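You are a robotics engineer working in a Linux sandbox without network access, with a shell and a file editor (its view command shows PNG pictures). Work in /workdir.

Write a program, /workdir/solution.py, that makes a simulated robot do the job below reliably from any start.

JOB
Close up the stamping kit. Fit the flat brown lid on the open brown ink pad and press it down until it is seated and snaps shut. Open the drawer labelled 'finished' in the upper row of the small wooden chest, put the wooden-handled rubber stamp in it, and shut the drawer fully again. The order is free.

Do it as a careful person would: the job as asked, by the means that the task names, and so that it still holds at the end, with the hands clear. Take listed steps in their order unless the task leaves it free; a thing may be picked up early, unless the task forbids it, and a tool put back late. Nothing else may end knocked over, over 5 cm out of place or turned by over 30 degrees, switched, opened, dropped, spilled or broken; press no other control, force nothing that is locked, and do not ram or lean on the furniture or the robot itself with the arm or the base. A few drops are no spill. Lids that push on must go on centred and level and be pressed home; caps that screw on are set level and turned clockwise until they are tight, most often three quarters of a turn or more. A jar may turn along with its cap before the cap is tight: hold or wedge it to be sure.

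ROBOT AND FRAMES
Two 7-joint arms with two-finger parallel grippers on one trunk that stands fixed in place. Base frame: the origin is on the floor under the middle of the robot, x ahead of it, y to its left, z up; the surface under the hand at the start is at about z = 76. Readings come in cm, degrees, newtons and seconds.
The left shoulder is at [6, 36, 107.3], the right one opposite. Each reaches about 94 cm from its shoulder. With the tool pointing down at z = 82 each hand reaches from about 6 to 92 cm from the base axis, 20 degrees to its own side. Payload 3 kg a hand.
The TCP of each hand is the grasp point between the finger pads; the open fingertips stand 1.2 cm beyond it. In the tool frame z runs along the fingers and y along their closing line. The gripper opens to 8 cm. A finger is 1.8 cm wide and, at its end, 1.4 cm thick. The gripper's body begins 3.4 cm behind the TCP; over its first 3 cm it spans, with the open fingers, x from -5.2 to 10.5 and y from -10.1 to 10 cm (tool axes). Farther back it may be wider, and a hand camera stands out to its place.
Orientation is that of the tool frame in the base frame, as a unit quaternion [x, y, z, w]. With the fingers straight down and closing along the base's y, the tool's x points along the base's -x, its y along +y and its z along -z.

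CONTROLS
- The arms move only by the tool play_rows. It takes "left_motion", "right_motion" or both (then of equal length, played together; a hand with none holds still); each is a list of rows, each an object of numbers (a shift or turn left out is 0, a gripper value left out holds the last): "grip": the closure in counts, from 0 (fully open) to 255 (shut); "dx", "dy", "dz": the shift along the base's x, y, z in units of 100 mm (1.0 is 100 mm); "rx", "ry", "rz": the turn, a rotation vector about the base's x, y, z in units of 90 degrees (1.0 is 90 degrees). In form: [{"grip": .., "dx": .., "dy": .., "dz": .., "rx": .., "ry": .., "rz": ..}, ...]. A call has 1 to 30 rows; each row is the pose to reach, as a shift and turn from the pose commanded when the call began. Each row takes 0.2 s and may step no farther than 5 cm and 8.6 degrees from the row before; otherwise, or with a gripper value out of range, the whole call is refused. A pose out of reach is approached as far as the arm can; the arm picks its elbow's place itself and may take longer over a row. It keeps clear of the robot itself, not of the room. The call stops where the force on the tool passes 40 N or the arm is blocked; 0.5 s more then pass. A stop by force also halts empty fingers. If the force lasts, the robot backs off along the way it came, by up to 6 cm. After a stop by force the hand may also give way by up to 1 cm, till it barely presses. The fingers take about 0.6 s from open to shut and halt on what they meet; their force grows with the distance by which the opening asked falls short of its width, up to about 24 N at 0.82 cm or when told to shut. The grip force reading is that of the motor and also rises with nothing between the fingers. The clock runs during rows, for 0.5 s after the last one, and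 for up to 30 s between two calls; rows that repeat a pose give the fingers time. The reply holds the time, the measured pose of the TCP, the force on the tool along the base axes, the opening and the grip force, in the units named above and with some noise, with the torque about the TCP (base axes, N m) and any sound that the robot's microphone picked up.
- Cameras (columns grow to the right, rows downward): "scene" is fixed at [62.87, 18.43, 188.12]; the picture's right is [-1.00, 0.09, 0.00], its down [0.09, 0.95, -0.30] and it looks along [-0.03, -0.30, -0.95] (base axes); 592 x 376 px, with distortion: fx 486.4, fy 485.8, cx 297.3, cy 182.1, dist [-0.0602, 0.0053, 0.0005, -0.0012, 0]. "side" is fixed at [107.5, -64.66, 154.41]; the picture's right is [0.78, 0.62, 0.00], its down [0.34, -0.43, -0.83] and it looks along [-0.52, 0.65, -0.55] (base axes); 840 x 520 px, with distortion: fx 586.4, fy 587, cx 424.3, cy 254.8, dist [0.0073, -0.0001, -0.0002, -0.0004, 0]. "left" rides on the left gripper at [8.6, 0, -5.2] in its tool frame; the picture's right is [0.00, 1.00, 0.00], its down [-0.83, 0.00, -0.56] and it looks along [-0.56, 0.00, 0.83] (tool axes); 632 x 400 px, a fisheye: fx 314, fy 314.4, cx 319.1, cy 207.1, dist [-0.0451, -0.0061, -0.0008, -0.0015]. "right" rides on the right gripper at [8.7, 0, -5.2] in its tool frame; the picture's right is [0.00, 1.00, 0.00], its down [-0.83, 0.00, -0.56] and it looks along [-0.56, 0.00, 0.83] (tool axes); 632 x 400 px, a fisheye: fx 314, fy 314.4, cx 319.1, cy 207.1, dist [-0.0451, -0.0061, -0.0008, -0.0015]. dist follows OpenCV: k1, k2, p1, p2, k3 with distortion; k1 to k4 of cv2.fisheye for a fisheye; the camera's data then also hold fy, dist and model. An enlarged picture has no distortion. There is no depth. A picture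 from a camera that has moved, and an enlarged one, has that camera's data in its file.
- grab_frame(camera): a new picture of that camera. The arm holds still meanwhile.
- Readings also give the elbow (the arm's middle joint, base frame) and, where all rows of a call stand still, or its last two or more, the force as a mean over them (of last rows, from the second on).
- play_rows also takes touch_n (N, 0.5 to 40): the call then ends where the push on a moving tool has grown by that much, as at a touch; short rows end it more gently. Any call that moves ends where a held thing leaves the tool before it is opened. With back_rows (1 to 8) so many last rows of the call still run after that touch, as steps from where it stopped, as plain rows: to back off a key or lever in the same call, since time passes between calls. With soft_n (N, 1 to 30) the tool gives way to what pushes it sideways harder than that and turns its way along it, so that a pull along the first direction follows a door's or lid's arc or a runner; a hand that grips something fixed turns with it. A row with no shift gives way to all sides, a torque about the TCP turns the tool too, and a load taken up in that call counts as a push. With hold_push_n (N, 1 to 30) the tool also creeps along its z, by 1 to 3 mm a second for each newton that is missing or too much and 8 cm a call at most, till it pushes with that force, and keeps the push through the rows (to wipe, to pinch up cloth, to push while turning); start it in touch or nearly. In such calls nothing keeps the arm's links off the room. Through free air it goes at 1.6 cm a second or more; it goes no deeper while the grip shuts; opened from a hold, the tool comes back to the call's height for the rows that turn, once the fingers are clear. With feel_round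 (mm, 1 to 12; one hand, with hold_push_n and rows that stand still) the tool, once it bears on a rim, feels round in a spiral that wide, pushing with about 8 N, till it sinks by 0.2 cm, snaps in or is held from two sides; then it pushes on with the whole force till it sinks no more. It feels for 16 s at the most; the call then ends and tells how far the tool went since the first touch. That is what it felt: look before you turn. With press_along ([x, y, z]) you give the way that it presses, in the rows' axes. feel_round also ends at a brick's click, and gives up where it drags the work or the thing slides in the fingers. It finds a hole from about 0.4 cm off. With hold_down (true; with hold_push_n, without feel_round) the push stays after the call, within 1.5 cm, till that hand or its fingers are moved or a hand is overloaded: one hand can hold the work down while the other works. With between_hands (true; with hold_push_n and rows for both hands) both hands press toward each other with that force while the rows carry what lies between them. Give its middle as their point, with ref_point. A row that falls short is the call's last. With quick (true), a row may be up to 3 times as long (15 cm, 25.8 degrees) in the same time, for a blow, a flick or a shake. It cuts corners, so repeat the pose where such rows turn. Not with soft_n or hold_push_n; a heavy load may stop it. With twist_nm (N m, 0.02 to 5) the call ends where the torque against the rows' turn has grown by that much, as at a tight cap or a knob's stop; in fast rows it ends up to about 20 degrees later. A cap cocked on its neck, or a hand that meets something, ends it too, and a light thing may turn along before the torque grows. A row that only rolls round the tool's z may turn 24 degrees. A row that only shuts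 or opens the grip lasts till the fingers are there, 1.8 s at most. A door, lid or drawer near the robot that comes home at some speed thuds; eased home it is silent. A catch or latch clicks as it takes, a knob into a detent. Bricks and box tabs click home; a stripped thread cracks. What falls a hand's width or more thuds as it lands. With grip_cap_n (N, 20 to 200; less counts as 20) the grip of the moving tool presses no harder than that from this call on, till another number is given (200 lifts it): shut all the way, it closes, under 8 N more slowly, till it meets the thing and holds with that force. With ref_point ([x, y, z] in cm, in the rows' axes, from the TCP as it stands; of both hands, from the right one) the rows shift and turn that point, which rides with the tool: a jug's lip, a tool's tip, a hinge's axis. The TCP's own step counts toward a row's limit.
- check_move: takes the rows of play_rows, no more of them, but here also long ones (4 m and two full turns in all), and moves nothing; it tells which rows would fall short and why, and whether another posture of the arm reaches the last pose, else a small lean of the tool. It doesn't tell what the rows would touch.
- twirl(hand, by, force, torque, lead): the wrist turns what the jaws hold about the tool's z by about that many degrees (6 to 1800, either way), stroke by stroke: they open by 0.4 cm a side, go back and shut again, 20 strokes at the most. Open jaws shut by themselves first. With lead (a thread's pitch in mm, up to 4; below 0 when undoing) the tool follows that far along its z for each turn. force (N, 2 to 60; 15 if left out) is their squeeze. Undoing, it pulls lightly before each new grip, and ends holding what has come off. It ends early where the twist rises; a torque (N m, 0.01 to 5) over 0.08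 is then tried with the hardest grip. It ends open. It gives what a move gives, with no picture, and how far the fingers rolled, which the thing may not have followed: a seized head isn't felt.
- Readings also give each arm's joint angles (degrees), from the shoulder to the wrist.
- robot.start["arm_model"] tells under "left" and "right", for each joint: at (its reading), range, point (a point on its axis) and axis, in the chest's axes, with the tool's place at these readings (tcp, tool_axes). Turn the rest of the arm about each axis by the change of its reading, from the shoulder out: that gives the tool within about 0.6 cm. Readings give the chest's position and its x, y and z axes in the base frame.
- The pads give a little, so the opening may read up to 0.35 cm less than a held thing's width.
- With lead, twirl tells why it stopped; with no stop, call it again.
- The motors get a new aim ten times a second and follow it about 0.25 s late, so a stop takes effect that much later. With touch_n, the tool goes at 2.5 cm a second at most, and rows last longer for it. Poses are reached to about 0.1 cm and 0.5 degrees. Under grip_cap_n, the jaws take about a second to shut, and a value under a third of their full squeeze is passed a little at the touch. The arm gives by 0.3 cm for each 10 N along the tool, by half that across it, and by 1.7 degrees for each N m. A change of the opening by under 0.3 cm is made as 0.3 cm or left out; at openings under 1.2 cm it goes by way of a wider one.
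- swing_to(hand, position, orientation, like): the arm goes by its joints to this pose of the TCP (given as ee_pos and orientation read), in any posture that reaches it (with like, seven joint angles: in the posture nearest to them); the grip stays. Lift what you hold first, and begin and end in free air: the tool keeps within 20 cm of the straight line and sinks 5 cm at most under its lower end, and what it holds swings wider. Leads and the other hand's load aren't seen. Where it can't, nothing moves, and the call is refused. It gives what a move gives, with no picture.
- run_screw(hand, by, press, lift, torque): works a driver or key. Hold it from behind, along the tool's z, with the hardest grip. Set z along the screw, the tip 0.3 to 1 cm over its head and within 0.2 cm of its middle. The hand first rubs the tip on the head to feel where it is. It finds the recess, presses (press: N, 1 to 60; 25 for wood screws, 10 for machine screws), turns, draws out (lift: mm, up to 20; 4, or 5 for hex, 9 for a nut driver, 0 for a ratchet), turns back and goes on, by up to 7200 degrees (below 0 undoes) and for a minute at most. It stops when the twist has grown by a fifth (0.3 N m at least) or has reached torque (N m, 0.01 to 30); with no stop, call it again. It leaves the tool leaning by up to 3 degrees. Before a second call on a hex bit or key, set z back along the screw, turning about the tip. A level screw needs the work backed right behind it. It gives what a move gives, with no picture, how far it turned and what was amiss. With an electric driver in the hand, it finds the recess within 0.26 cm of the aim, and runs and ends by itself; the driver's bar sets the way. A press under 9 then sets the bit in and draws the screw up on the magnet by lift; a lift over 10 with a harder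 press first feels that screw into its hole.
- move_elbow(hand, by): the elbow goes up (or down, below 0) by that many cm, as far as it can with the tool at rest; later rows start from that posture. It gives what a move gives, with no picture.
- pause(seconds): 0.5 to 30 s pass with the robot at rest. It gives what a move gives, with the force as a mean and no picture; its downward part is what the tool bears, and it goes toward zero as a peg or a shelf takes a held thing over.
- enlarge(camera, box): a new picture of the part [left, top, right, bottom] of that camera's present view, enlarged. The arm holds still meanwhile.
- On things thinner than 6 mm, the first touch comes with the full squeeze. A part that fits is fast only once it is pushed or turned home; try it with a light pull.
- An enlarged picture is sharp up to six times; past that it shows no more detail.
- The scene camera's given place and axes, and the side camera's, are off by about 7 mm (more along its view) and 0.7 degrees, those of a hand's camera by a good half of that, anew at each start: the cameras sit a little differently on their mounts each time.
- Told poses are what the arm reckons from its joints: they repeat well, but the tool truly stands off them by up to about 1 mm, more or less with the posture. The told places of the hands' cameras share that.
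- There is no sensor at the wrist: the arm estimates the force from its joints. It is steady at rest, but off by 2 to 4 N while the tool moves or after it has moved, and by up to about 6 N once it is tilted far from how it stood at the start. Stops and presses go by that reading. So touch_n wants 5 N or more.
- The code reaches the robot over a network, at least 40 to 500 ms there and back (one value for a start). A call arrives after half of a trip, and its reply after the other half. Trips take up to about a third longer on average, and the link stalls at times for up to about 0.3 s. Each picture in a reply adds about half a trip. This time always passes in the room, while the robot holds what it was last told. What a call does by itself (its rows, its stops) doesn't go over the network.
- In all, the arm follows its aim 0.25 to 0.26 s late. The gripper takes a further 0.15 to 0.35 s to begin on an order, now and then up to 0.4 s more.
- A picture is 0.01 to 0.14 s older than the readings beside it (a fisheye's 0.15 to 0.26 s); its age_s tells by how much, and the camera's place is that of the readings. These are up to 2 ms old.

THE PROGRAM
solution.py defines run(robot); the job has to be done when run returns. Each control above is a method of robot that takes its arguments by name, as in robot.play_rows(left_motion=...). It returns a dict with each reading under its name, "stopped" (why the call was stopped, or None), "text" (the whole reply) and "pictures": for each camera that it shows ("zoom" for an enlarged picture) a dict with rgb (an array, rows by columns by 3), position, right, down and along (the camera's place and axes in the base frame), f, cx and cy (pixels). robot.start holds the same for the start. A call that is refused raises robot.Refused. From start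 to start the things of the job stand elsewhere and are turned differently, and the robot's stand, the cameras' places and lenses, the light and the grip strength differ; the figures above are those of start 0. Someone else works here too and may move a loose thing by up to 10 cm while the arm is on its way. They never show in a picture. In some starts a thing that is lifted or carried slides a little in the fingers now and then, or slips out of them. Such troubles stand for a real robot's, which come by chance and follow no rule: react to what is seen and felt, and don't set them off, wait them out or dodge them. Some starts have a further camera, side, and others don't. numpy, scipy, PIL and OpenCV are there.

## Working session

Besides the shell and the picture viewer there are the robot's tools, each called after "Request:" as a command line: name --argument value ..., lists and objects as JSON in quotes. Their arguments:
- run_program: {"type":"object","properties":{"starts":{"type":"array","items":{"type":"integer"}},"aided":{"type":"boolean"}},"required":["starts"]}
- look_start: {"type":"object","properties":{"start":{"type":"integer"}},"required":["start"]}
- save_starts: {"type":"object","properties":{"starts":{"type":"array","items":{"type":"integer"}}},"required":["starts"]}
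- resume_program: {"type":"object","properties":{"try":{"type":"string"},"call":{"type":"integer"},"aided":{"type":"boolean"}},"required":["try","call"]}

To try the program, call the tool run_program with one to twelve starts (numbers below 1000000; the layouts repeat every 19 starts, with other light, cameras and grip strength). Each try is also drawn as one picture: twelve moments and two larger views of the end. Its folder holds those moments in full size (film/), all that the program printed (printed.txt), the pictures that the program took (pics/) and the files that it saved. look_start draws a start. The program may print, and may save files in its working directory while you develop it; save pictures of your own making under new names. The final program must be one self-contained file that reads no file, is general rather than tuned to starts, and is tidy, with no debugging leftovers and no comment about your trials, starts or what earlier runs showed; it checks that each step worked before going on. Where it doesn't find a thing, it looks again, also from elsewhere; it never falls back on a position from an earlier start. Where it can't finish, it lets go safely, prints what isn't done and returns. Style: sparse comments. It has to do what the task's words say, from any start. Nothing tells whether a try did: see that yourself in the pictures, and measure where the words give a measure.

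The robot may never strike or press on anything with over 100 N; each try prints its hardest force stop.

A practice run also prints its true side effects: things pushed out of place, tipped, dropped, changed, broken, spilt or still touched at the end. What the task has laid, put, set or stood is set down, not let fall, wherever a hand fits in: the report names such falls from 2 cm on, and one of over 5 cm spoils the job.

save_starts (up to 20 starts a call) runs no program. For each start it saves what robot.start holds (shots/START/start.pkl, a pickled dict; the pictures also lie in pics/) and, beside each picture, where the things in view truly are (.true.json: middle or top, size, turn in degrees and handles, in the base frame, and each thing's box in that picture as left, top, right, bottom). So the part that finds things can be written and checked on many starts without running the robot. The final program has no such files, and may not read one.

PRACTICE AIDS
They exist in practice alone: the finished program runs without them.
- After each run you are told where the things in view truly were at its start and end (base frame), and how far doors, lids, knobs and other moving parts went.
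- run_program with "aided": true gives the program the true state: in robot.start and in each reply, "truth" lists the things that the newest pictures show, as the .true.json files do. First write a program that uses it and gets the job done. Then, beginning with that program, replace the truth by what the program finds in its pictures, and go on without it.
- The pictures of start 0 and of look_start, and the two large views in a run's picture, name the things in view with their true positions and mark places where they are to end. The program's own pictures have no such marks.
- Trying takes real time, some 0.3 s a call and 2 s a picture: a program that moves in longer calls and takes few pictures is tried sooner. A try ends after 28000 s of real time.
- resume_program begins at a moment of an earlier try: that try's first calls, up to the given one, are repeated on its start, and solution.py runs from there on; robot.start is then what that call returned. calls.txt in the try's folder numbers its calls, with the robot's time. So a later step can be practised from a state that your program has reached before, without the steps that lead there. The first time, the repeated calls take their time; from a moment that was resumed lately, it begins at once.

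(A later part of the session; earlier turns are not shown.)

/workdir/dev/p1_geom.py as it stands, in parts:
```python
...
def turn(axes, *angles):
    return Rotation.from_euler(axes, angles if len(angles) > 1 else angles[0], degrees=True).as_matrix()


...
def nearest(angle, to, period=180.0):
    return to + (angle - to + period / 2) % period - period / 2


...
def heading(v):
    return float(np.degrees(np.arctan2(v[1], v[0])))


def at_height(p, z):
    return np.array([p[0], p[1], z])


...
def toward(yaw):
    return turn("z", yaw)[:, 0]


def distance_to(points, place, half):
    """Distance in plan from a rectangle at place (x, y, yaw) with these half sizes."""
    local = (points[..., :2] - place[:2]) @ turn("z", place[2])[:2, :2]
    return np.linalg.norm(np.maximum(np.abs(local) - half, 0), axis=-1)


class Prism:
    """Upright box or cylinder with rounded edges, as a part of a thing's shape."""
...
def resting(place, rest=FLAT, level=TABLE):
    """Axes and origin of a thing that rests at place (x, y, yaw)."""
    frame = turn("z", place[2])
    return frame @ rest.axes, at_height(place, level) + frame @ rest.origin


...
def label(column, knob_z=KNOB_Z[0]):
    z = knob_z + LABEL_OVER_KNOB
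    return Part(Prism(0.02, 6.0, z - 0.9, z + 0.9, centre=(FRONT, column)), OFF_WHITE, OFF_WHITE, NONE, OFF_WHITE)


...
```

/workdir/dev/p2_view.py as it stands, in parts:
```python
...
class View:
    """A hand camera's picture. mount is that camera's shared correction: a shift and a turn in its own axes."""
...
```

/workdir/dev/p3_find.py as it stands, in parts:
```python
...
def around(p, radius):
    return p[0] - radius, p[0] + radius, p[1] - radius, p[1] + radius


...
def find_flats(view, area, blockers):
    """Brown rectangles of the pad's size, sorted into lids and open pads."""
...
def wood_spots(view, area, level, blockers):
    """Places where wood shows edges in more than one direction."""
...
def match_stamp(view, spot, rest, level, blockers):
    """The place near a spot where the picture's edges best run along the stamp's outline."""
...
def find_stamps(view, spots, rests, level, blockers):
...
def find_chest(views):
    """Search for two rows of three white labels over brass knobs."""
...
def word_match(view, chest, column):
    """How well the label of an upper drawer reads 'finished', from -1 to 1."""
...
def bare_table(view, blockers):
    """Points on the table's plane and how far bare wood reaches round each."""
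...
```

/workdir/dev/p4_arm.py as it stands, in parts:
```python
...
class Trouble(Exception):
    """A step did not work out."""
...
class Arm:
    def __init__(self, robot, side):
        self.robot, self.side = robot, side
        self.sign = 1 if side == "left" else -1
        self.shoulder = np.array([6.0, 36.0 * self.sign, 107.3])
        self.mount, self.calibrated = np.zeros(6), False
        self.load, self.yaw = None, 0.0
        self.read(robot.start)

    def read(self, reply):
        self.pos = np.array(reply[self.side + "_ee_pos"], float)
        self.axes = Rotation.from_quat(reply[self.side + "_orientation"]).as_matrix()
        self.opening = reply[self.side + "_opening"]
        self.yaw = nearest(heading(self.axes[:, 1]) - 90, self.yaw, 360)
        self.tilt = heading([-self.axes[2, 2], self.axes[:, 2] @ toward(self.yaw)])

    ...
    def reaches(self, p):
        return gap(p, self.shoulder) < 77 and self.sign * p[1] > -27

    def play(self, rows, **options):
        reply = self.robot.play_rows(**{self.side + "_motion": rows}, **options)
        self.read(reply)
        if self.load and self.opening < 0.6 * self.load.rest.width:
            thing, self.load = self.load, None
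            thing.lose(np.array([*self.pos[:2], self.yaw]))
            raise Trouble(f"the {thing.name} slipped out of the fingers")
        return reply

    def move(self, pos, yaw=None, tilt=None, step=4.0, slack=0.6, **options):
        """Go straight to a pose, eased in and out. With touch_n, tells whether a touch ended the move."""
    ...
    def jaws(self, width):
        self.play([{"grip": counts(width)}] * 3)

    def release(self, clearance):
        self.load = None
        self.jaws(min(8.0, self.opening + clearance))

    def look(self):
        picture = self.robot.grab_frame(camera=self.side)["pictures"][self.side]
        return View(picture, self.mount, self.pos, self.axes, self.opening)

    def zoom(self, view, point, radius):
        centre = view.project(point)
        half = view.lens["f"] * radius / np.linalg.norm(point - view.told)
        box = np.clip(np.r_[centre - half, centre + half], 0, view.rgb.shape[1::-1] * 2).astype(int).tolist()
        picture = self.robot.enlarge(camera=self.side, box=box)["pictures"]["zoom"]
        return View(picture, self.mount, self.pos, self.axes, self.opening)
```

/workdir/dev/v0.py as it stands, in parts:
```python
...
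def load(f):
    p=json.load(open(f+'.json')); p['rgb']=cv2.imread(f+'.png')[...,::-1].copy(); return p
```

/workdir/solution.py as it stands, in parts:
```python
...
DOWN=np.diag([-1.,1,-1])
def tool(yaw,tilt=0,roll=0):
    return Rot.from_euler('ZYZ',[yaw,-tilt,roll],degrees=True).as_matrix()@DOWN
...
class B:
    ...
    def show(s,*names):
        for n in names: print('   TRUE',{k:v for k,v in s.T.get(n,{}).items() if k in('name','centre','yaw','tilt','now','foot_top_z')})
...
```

```bash
cd /workdir/dev; python3 - <<'E'
s=open('p4_arm.py').read()
s=s.replace('''        self.load, self.yaw = None, 0.0
''','''        self.load, self.yaw, self.heard = None, 0.0, ""
''')
s=s.replace('''        self.read(reply)
        if self.load''','''        self.read(reply)
        self.heard += str(reply.get("heard", ""))
        if self.load''')
s=s.replace('''        self.opening = reply[self.side + "_opening"]
''','''        self.opening, self.force = reply[self.side + "_opening"], np.array(reply[self.side + "_ft_force"])
''')
open('p4_arm.py','w').write(s)
E
cat > p5_job.py <<'E'


# ---------------------------------------------------------------- the job

VANTAGES = ((50, -24, 40), (52, 18, 40), (44, -4, 28), (44, -40, 28), (62, -24, 28), (44, 24, 28), (62, 2, 34))
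CALIBRATION_VIEWS = ((-5, -8, 18, 0), (-5, 8, 18, 0), (0, 0, 9.5, 0), (0, 0, 11, 65), (0, 0, 11, -65))
HAND_PLAN = np.array([(x, y, 0) for x in np.linspace(-10.5, 5.2, 5) for y in np.linspace(-10.1, 10.1, 5)])


class Thing:
    def __init__(self, name, shape, rest, sure):
        self.name, self.shape, self.rest, self.sure = name, shape, rest, sure
        self.place, self.fallen, self.ruled_out = None, False, []

    def pose(self, place, view=None):
        return resting(place, self.rest)

    def lose(self, place):
        self.place, self.fallen = place, True


class Job:
    def __init__(self, robot):
        self.arms = self.left, self.right = Arm(robot, "left"), Arm(robot, "right")
        self.lid = Thing("lid", LID, FLAT, 0.6)
        self.pad = Thing("pad", PAD, FLAT, 0.5)
        self.stamp = Thing("stamp", STAMP, STANDING, 0.33)
        self.chest, self.column, self.out = None, None, 0.0

    # ---- getting about

    def chest_point(self, x, y, z):
        axes, origin = resting(self.chest)
        return origin + axes @ (x, y, z)

    def chest_distance(self, points, out):
        if self.chest is None:
            return np.inf
        axes, origin = resting(self.chest)
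        local = (points - origin) @ axes
        return min(distance_to(local, (9.3, 0, 0), (10.1, 19.8)).min(),
                   distance_to(local, (-out / 2, self.column or 0, 0), (out / 2 + 0.8, 6)).min())

    def blockers(self):
        if self.chest is None:
            return []
        drawer = Prism(self.out + 2, 12, 9.5, 19.5, centre=(-self.out / 2, self.column or 0))
        return [(part, *resting(self.chest)) for part in (CHEST_BODY, drawer)]

    def travel(self, arm, pos, yaw, tilt=0.0, slack=0.6):
        """Go to a pose over the top of whatever lies on the way, with the other arm parked."""
        for other in self.arms:
            if other is not arm and other.sign * other.pos[1] < 50:
                self.park(other)
        self.go_over(arm, np.array(pos, float), yaw, tilt, slack)

    def go_over(self, arm, pos, yaw, tilt, slack):
        by_chest = self.chest_distance(np.linspace(arm.pos, pos, 20), self.out) < 12.5
        hang = max(arm.load.rest.grip, TIP) if arm.load else TIP
        safe = TABLE + hang + (CHEST_TOP + 2.5 if by_chest else 7.5)
        if gap(arm.pos, pos) < 1.5 and abs(yaw - arm.yaw) < 10:
            safe = 0
        step = 3.0 if arm.load else 4.0
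        if arm.pos[2] < safe - 0.5:
            arm.move(at_height(arm.pos, safe), step=step, slack=3)
        arm.move(at_height(pos, max(pos[2], safe)), yaw, tilt, step, slack if pos[2] >= safe else 3)
        if pos[2] < safe:
            arm.move(pos, yaw, tilt, step, slack)

    def park(self, arm):
        if arm.pos[2] < TABLE + 24:
            arm.move(at_height(arm.pos, TABLE + 26), slack=np.inf)
        self.go_over(arm, np.array([36.0, 54.0 * arm.sign, TABLE + 44]), 0.0, 0.0, np.inf)

    def grip_yaw(self, arm, thing, place, out):
        """A heading of the hand that suits the thing, the wrist and the chest, or None."""
        twists = (0, 15, -15, 30, -30, 45, -45, 60, -60, 75, -75, 90) if thing.rest is STANDING else (0,)
        outward = arm.outward(place)
        for twist in twists:
            options = [nearest(place[2] + twist + flip, outward, 360) for flip in (0, 180)]
            for yaw in sorted(options, key=lambda a: abs(a - outward)):
                hand = at_height(place, 0) + HAND_PLAN @ turn("z", yaw).T
                if abs(yaw - outward) < 105 and self.chest_distance(hand, out) > 0.5:
                    return yaw
        return None

    def arm_for(self, thing):
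        if thing.place is None:
            self.search([thing])
        for arm in self.arms:
            if arm.reaches(thing.place):
                return arm
        return min(self.arms, key=lambda arm: gap(arm.shoulder, thing.place))

    # ---- looking

    def overlook(self, x, y, height):
        arm = self.left if y > -10 else self.right
        self.travel(arm, (min(x, 66), y, TABLE + height), 0.0, -15.0, np.inf)
        return arm.look()

    def sightings(self, view, thing, area, spots=()):
        blockers = self.blockers()
        if thing is not self.stamp:
            return find_flats(view, area, blockers)[thing.name]
        rests = (STANDING, *LYING) if thing.fallen else (STANDING,)
        return find_stamps(view, [*spots, *wood_spots(view, area, TABLE, blockers)], rests, TABLE, blockers)

    def search(self, things, views=()):
        """Look from one place after another until the things are seen well, and keep the best sightings."""
        known = [(t.place[0] + 2, t.place[1], 28) for t in things if t.place is not None]
        best = {}
        for source in [*views, *known, *VANTAGES]:
            view = source if isinstance(source, View) else self.overlook(*source)
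            for thing in things:
                for seen in self.sightings(view, thing, WORK_AREA):
                    doubt = 0.15 * sum(gap(seen.place, p) < 3 for p in thing.ruled_out)
                    if thing not in best or seen.score - doubt > best[thing].score:
                        best[thing] = seen._replace(score=seen.score - doubt)
            if all(t in best and best[t].score >= t.sure for t in things):
                break
        for thing in things:
            thing.place, thing.rest = best[thing][1:] if thing in best else (None, thing.rest)
        if not best:
            thing.fallen = True
            raise Trouble(f"the {thing.name} is nowhere to be seen")

    def refit(self, view, thing, blockers=()):
        """Take the thing's exact place from a close picture, if it shows there."""
        blockers = [*self.blockers(), *blockers]
        if thing is self.stamp:
            found = self.sightings(view, thing, around(thing.place, 13), [thing.place])
            if not found or found[0].score < 0.27:
                return False
            thing.rest = found[0].rest
            thing.place = fit([view], STAMP, thing.pose, found[0].place, (0.2, 0.2, 4), (3, 2), 0.01, blockers).x
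            return True
        result = fit([view], thing.shape, thing.pose, thing.place, (1, 1, 8), (14, 7, 3, 2), blockers=blockers)
        if result.quality < 0.8:
            starts = [s.place for s in find_flats(view, around(thing.place, 18), blockers)[thing.name]]
            result = max([result] + [fit([view], thing.shape, thing.pose, p, (1, 1, 8), blockers=blockers) for p in starts],
                         key=lambda f: f.quality)
        if result.quality > 0.6:
            thing.place = result.x
        return result.quality > 0.6

    def missing(self, thing):
        thing.ruled_out.append(thing.place)
        self.search([thing])
        raise Trouble(f"the {thing.name} was not where it had been seen")

    def inspect(self, arm, thing):
        """Hover over a thing until a close picture confirms its place; gives the heading to grip it with."""
        self.calibrate(arm)
        for _ in range(4):
            yaw = self.grip_yaw(arm, thing, thing.place, self.out)
            if yaw is None or not gap(arm.shoulder, thing.place) < 81:
                raise Trouble(f"the {thing.name} is out of the {arm.side} hand's way")
            self.travel(arm, at_height(thing.place, TABLE + thing.rest.grip + 8), yaw)
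            if not self.refit(arm.look(), thing):
                self.missing(thing)
            wanted = self.grip_yaw(arm, thing, thing.place, self.out)
            if gap(arm.pos, thing.place) < 1.5 and wanted is not None and abs(wanted - yaw) < 20:
                return wanted
        raise Trouble(f"the {thing.name} does not keep still")

    def calibrate(self, arm):
        """Find how the hand's camera really sits, from several views of the lid or the pad."""
        if arm.calibrated:
            return
        flats = [t for t in (self.lid, self.pad) if t.place is not None and gap(t.place, arm.shoulder) < 82]
        if not flats:
            self.search([self.lid, self.pad])
            raise Trouble("there is nothing to calibrate the camera on")
        thing = min(flats, key=lambda t: len(t.ruled_out))
        views, outward = [], arm.outward(thing.place)
        for ahead, aside, height, twist in CALIBRATION_VIEWS:
            pos = at_height(thing.place, TABLE + height) + turn("z", outward) @ (ahead, aside, 0)
            pos -= toward(self.chest[2]) * max(0.0, 13 - self.chest_distance(pos, self.out))
            self.travel(arm, pos, outward + twist, slack=np.inf)
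            views.append(arm.look())
            result = fit(views, thing.shape, thing.pose, thing.place, (2, 2, 10), (22, 12, 6, 3, 2),
                         blockers=self.blockers(), mount=arm.mount)
            if result.quality < 0.6:
                arm.mount[:] = 0
                self.missing(thing)
            thing.place = result.x
        arm.calibrated = True

    def survey(self):
        views = []
        for vantage in VANTAGES:
            views.append(self.overlook(*vantage))
            seen = find_chest(views[-1:])
            if seen.score > 0.45 and len(views) > 1:
                self.chest = seen.place
                return self.search([self.lid, self.pad, self.stamp], views)
        raise Trouble("the chest is nowhere to be seen")

    def view_chest(self):
        self.travel(self.left, self.chest_point(-12.5, 0, 32), self.chest[2], 12.0, np.inf)
        return self.left.look()

    def read_chest(self):
        """Take the chest's exact place and find the upper drawer whose label reads 'finished'."""
        if self.chest is None:
            self.survey()
        if self.column is not None:
            return
        self.calibrate(self.left)
        view = self.view_chest()
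        labels = [label(c, z) for c in COLUMNS for z in KNOB_Z]
        result = fit([view], labels, lambda x, _: resting(x), find_chest([view]).place, (2, 2, 5), (10, 6, 3, 2))
        if result.quality < 0.6:
            self.chest = None
            raise Trouble("the chest's labels do not show")
        self.chest = result.x
        zooms = [self.left.zoom(view, self.chest_point(FRONT, c, KNOB_Z[0] + LABEL_OVER_KNOB), 4.5) for c in COLUMNS]
        matches = [word_match(zoom, self.chest, c) for zoom, c in zip(zooms, COLUMNS)]
        if max(matches) < 0.72:
            raise Trouble("no label reads 'finished'")
        self.column = COLUMNS[int(np.argmax(matches))]

    def measure_drawer(self):
        """See from its label how far the drawer stands out."""
        view = self.view_chest()

        def pose(x, _):
            return turn("z", self.chest[2]), self.chest_point(-x[0], 0, 0)

        best = max((fit([view], [label(self.column)], pose, [out], [1.0], (8, 3, 2)) for out in np.arange(0, 12.5)),
                   key=lambda f: f.quality)
        if best.quality < 0.6:
            raise Trouble("the drawer's label does not show")
        self.out = max(0.0, float(best.x[0]))

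    # ---- handling

    def pick(self, arm, thing):
        yaw = self.inspect(arm, thing)
        grasp = at_height(thing.place, TABLE + thing.rest.grip)
        width = thing.rest.width
        arm.jaws(min(width + 2.5, 7.0))
        arm.move(grasp + 2.8 * UP, yaw, 0.0, 2.0)
        if arm.move(grasp, yaw, 0.0, 0.4, touch_n=7):
            raise Trouble(f"the fingers met something beside the {thing.name}")
        arm.jaws(0)
        if abs(arm.opening - width) > 0.45:
            raise Trouble(f"the fingers missed the {thing.name}")
        arm.load = thing
        arm.move(grasp + 8 * UP, step=2.0)

    def set_down(self, arm, spot, level):
        """Lower the load until it stands on that level, and let go."""
        thing = arm.load
        stand = at_height(spot, level + thing.rest.grip)
        touched = (arm.move(stand + 0.8 * UP, step=0.5, touch_n=8) or arm.move(stand - 1.2 * UP, step=0.15, touch_n=6))
        if not touched or arm.pos[2] > stand[2] + (1.5 if thing.rest is STANDING else 3.0):
            raise Trouble(f"the {thing.name} found no footing")
        arm.release(1.2)
        arm.move(arm.pos + 8 * UP, step=2.0)

    def put_back(self, arm, place):
        thing = arm.load
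        yaw = self.grip_yaw(arm, thing, place, self.out)
        self.travel(arm, at_height(place, TABLE + thing.rest.grip + 8), arm.yaw if yaw is None else yaw)
        arm.move(at_height(place, TABLE + thing.rest.grip + 3), step=2.0)
        self.set_down(arm, place, TABLE)
        thing.place = np.array([*place[:2], arm.yaw])

    def free_spot(self, thing):
        """A bare place near the chest that both hands reach, clear of the open drawer."""
        middle = self.chest_point(-24, self.column - 8, 0)
        points, room = bare_table(self.overlook(*middle[:2], 32), self.blockers())
        order = np.argsort(np.linalg.norm(points - middle, axis=1))
        for point in points[order[room[order] > 5.5]]:
            if all(arm.reaches(point) for arm in self.arms) and self.chest_distance(point, PULL) > 13:
                return np.array([*point[:2], self.chest[2]])
        raise Trouble(f"there is no free place for the {thing.name}")

    def bring_near(self, thing):
        spot = self.free_spot(thing)
        arm = self.arm_for(thing)
        self.pick(arm, thing)
        self.put_back(arm, spot)

    def slide_drawer(self, out):
        """Take the knob from above and in front, and pull or push the drawer to stand out that far."""
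        arm, yaw, tilt = self.left, self.chest[2] - 180, -55.0
        back = -tool(yaw, tilt)[:, 2]

        def knob(out):
            return self.chest_point(-out - 0.1, self.column, KNOB_Z[0])

        self.travel(arm, knob(self.out / 2) + 15 * back + 12 * UP, yaw)
        arm.jaws(5.0)
        arm.move(knob(self.out) + 9 * back, yaw, tilt)
        arm.move(knob(self.out) + 3 * back, yaw, tilt)
        try:
            if arm.move(knob(self.out), yaw, tilt, 0.5, touch_n=10):
                raise Trouble("the fingers met something beside the knob")
            arm.jaws(0)
            if not 1.3 < arm.opening < 2.4:
                raise Trouble("the fingers missed the knob")
            self.out = PULL
            if not arm.move(knob(max(out, 0.7)), yaw, tilt, 0.5, touch_n=14) and out == 0:
                arm.move(knob(-0.6), yaw, tilt, 0.1, touch_n=8)
        finally:
            arm.jaws(5.0)
            arm.move(arm.pos + 9 * back, slack=np.inf)
            arm.move(arm.pos + 12 * UP, yaw, 0.0, slack=np.inf)
            self.measure_drawer()
        if abs(self.out - out) > (0.25 if out == 0 else 0.6):
            raise Trouble(f"the drawer stands out by {self.out:.1f} cm")

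    def stamp_spot(self):
        return self.chest_point(7.2 - self.out, self.column, DRAWER_FLOOR)

    def stamp_in_drawer(self):
        spot = self.stamp_spot()
        self.travel(self.left, spot + 17 * UP + 5 * toward(self.chest[2]), self.chest[2])
        view = self.left.look()
        return max(match_stamp(view, spot, rest, spot[2], []).score for rest in (STANDING, *LYING)) > 0.3

    def stow_stamp(self):
        self.read_chest()
        stamp, arm = self.stamp, self.left
        if self.arm_for(stamp) is not arm or self.grip_yaw(arm, stamp, stamp.place, PULL) is None:
            if self.grip_yaw(self.arm_for(stamp), stamp, stamp.place, self.out) is None:
                self.shut_drawer()
            self.bring_near(stamp)
        if self.out < PULL - 0.6:
            self.slide_drawer(PULL)
        self.pick(arm, stamp)
        spot = self.stamp_spot()
        self.travel(arm, at_height(spot, TABLE + CHEST_TOP + 2.5 + stamp.rest.grip), self.chest[2])
        self.set_down(arm, spot, spot[2])
        if not self.stamp_in_drawer():
            stamp.lose(None)
            raise Trouble("the stamp does not show in the drawer")

    def shut_drawer(self):
        if self.out > 0.25:
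            self.slide_drawer(0)

    def line_up(self, arm):
        """See the pad and the held lid in one picture; gives the lid's offset, twist and pitch in the hand."""
        def in_hand(x, view):
            frame = view.axes @ DOWN
            return frame @ turn("YZ", x[4], x[3]), view.tcp + frame @ x[:3]

        for height in (10, 10, 18, 10, 10):
            yaw = nearest(self.pad.place[2], arm.outward(self.pad.place))
            pos = at_height(self.pad.place, TABLE + height) + 0.55 * height * toward(yaw)
            self.travel(arm, pos, yaw, slack=np.inf)
            view = arm.look()
            grip = fit([view], HELD_LID, in_hand, (0, 0, -FLAT.grip, 0, 0), (1, 0.1, 0.4, 1, 6), (24, 12, 6, 3, 2))
            if grip.quality < 0.5:
                raise Trouble("the lid sits askew in the fingers")
            before = self.pad.place
            cover = Prism(9.8, 6.6, -0.3, LID_TOP + 0.3)
            if self.refit(view, self.pad, [(cover, *in_hand(grip.x, view))]) and height == 10 and gap(before, self.pad.place) < 1:
                return grip.x
            if not arm.reaches(self.pad.place):
                break
        raise Trouble("the pad does not show under the lid")

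    def press_on(self, arm, grip):
        """Lower the lid onto the pad and press; tells whether it snapped shut."""
        yaw, tilt = nearest(self.pad.place[2] - grip[3], arm.yaw), grip[4]
        seated = at_height(self.pad.place, TABLE + SEAT) - tool(yaw, tilt) @ DOWN @ grip[:3]
        self.travel(arm, at_height(seated, arm.pos[2]), yaw, tilt)
        arm.heard = ""
        arm.move(seated + 1.4 * UP, yaw, tilt, 2.0)
        arm.move(seated + 1.0 * UP, yaw, tilt)
        if arm.move(seated - 0.55 * UP, yaw, tilt, 0.12, touch_n=6) and arm.pos[2] < seated[2] + 0.45:
            for push in (12, 19, 26, 30):
                if "snap" not in arm.heard:
                    arm.play([{"dz": 0.0}] * 8, hold_push_n=push)
        if "snap" in arm.heard:
            arm.play([{"dz": 0.003 * max(arm.force[2], 0.0)}] * 2)
            return True
        arm.move(seated + 3 * UP, step=1.0, slack=np.inf)
        return False

    def close_pad(self):
        if self.chest is None:
            self.survey()
        arm = self.arm_for(self.pad)
        self.inspect(arm, self.pad)
        if self.lid.place is None:
            self.search([self.lid])
        if not arm.reaches(self.lid.place):
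            self.bring_near(self.lid)
        self.pick(arm, self.lid)
        if not any(self.press_on(arm, self.line_up(arm)) for _ in range(2)):
            raise Trouble("the lid did not snap shut")
        arm.release(1.0)
        arm.move(arm.pos + 9 * UP, step=2.0)
        result = fit([arm.look()], LID, lambda x, _: resting(x, level=TABLE + x[3]), (*self.pad.place, SEAT), (1, 1, 8, 0.5),
                     (14, 7, 3, 2))
        if result.quality < 0.5 or abs(result.x[3] - SEAT) > 0.4:
            raise Trouble("the lid does not show on the pad")

    def let_go(self):
        """Put down what a hand holds and leave it open and raised."""
        for arm in self.arms:
            if arm.load:
                arm.move(arm.pos + 3 * UP, slack=np.inf)
                self.put_back(arm, arm.load.place)
            arm.jaws(7.0)
            if arm.pos[2] < TABLE + 9:
                arm.move(arm.pos + 8 * UP, slack=np.inf)


def run(robot):
    job = Job(robot)
    steps = (("putting the stamp in the drawer", job.stow_stamp), ("shutting the drawer", job.shut_drawer),
             ("closing the ink pad", job.close_pad), ("parking", lambda: [job.park(arm) for arm in job.arms]))
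    for name, step in steps:
        for _ in range(8):
            try:
                step()
                break
            except (Trouble, robot.Refused) as trouble:
                print(f"{name}: {trouble}")
                try:
                    job.let_go()
                except (Trouble, robot.Refused) as worse:
                    print(f"letting go: {worse}")
        else:
            print(f"NOT DONE: {name}")
E
cat > z_dev.py <<'E'


# ======== DEV ONLY
import builtins, pickle, sys, time as _time, traceback
_L = open('log.txt', 'w'); _VIEWS = []; _T = {}; _n = [0]
np.set_printoptions(precision=2, suppress=True, linewidth=200)
def _log(*a): builtins.print(*a, file=_L, flush=True)
def print(*a): builtins.print(*a); _log('PRINT', *a)
def _who():
    f = sys._getframe(2); out = []
    while f and len(out) < 3:
        if f.f_code.co_name not in ('play', 'move', 'go_over', '_play', '<genexpr>', '<listcomp>', 'w'): out.append(f.f_code.co_name)
        f = f.f_back
    return '<'.join(out)
class _R:
    def __init__(s, r): s.r = r; s.start = r.start; s.Refused = r.Refused
    def __getattr__(s, k):
        def w(**kw):
            L = getattr(s.r, k)(**kw); _n[0] += 1
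            for t in L.get('truth', []): _T[t['name']] = t
            if k == 'play_rows':
                h = 'left' if 'left_motion' in kw else 'right'
                R = Rotation.from_quat(L[h + '_orientation']).as_matrix()
                _log(f"#{_n[0]} t{L['clock']:.0f} {_who()} {h[0]}", np.array(L[h + '_ee_pos']), 'yaw %.1f' % (heading(R[:, 1]) - 90), 'z', R[:2, 2], 'F', np.array(L[h + '_ft_force']), 'op', L[h + '_opening'], L[h + '_grip_force'],
                     'q', np.round(L[h + '_joint angles']).astype(int).tolist(), {a: b for a, b in kw.items() if 'motion' not in a} or '', L['stopped'] or '', L.get('heard', ''))
            else: _log(f"#{_n[0]} {k} {_who()} view {len(_VIEWS)}")
            return L
        return w
_init = View.__init__
def _vinit(s, picture, mount, tcp, axes, opening):
    _init(s, picture, mount, tcp, axes, opening)
    _VIEWS.append(dict(pic={**picture, 'rgb': cv2.imencode('.png', picture['rgb'])[1]}, mount=mount.copy(), tcp=tcp, axes=axes, opening=opening, who=_who(), truth=dict(_T), call=_n[0]))
View.__init__ = _vinit
def _wrap(name, show):
    g = globals()[name]
    def w(*a, **k):
        t = _time.time(); r = g(*a, **k); s = show(r, a, k)
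        if s: _log('     ', name, _who(), s, '%.1fs' % (_time.time() - t))
        return r
    globals()[name] = w
_S = lambda ss: ' '.join(f'{s.score:.2f}{s.place}w{s.rest.width}' for s in ss) or 'none'
_wrap('fit', lambda r, a, k: None if len(a[3]) == 1 and r.quality < .5 else f'{r.x} q {r.quality:.2f}' + (f' mount {k["mount"]}' if 'mount' in k else ''))
_wrap('find_flats', lambda r, a, k: f"lid {_S(r['lid'])} pad {_S(r['pad'])}")
_wrap('find_stamps', lambda r, a, k: _S(r[:4]))
_wrap('find_chest', lambda r, a, k: _S([r]))
_wrap('word_match', lambda r, a, k: f'{r:.2f}')
_wrap('match_stamp', lambda r, a, k: _S([r]) if a[3] > 80 else None)
_run = run
def run(robot):
    try: _run(_R(robot))
    except Exception: print(traceback.format_exc()[-900:])
    finally: pickle.dump(_VIEWS, open('views.pkl', 'wb'))
E
cat > build.sh <<'E'
#!/bin/sh
cd /workdir/dev
if [ "$1" = final ]; then cat p[1-5]_*.py > ../solution.py; else cat p[1-5]_*.py z_dev.py > ../solution.py; fi
python3 -c "
import ast;ast.parse(open('/workdir/solution.py').read())" && wc -l ../solution.py
E
chmod +x build.sh; ./build.sh
```

```text
1042 ../solution.py
```

Request:
run_program --starts '[1,0]' --aided true

```text
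start 1: the program ran to its end; ended at 450 s after 216 calls; force stops 0; side effects: none; picture: runs/006_start1/film.png
truly, at the start (base frame, cm): dye ink pad middle [49.4, -2.5, 76.6], turned 159.0 degrees; finished drawer middle [90.1, 8.7, 89.1], slid to 0.0 (shut 0.0, open 12.0); rubber stamp middle [65.6, -15.8, 78.9], turned 65.0 degrees
truly, at the end (base frame, cm): dye ink pad middle [49.3, -2.5, 76.6], turned 159.0 degrees; finished drawer middle [90.2, 8.7, 89.1], slid to -0.0 (shut 0.0, open 12.0); rubber stamp middle [89.2, 8.7, 90.1], turned 91.0 degrees
truly, parts that move: finished drawer slides from 0 (shut) to 120 (open) mm: 0 at the start, 0 to 116.8 on the way, -0 at the end; magnets drawer slides from 0 (shut) to 120 (open) mm: 0 at the start, 0 to 0 on the way, 0 at the end; circles drawer slides from 0 (shut) to 120 (open) mm: 0 at the start, 0 to 0 on the way, 0 at the end; domes drawer slides from 0 (shut) to 120 (open) mm: 0 at the start, 0 to 0 on the way, 0 at the end; rings drawer slides from 0 (shut) to 120 (open) mm: 0 at the start, 0 to 0 on the way, 0 at the end; caps drawer slides from 0 (shut) to 120 (open) mm: 0 at the start, 0 to 0 on the way, 0 at the end
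putting the stamp in the drawer: the left arm fell short
putting the stamp in the drawer: the stamp was not where it had been seen
putting the stamp in the drawer: the stamp was not where it had been seen
putting the stamp in the drawer: the stamp was not where it had been seen
putting the stamp in the drawer: the stamp is out of the left hand's way
putting the stamp in the drawer: the stamp is out of the left hand's way
putting the stamp in the drawer: the stamp is out of the left hand's way
putting the stamp in the drawer: the stamp is out of the left hand's way
NOT DONE: putting the stamp in the drawer

start 0: the program ran to its end; ended at 508 s after 239 calls; force stops 0; side effects: none; picture: runs/006_start0/film.png
truly, at the start (base frame, cm): dye ink pad middle [50.0, -25.1, 76.6], turned 4.0 degrees; finished drawer middle [90.1, 3.7, 89.1], slid to 0.0 (shut 0.0, open 12.0); rubber stamp middle [50.4, -34.9, 78.9], turned 161.0 degrees
truly, at the end (base frame, cm): dye ink pad middle [49.9, -25.2, 76.6], turned 4.0 degrees; finished drawer middle [90.1, 3.6, 89.1], slid to 0.09 (shut 0.0, open 12.0); rubber stamp middle [89.2, 3.6, 90.1], turned 90.0 degrees
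truly, parts that move: finished drawer slides from 0 (shut) to 120 (open) mm: 0 at the start, 0 to 117.6 on the way, 0.9 at the end; magnets drawer slides from 0 (shut) to 120 (open) mm: 0 at the start, 0 to 0 on the way, 0 at the end; circles drawer slides from 0 (shut) to 120 (open) mm: 0 at the start, 0 to 0 on the way, 0 at the end; domes drawer slides from 0 (shut) to 120 (open) mm: 0 at the start, 0 to 0 on the way, 0 at the end; rings drawer slides from 0 (shut) to 120 (open) mm: 0 at the start, 0 to 0.1 on the way, 0.1 at the end; caps drawer slides from 0 (shut) to 120 (open) mm: 0 at the start, 0 to 0.1 on the way, 0.1 at the end
putting the stamp in the drawer: the left arm fell short
putting the stamp in the drawer: the stamp was not where it had been seen
putting the stamp in the drawer: the stamp was not where it had been seen
putting the stamp in the drawer: the stamp was not where it had been seen
putting the stamp in the drawer: the stamp was not where it had been seen
putting the stamp in the drawer: the stamp is out of the left hand's way
putting the stamp in the drawer: the stamp is out of the left hand's way
putting the stamp in the drawer: the stamp is out of the left hand's way
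NOT DONE: putting the stamp in the drawer
```

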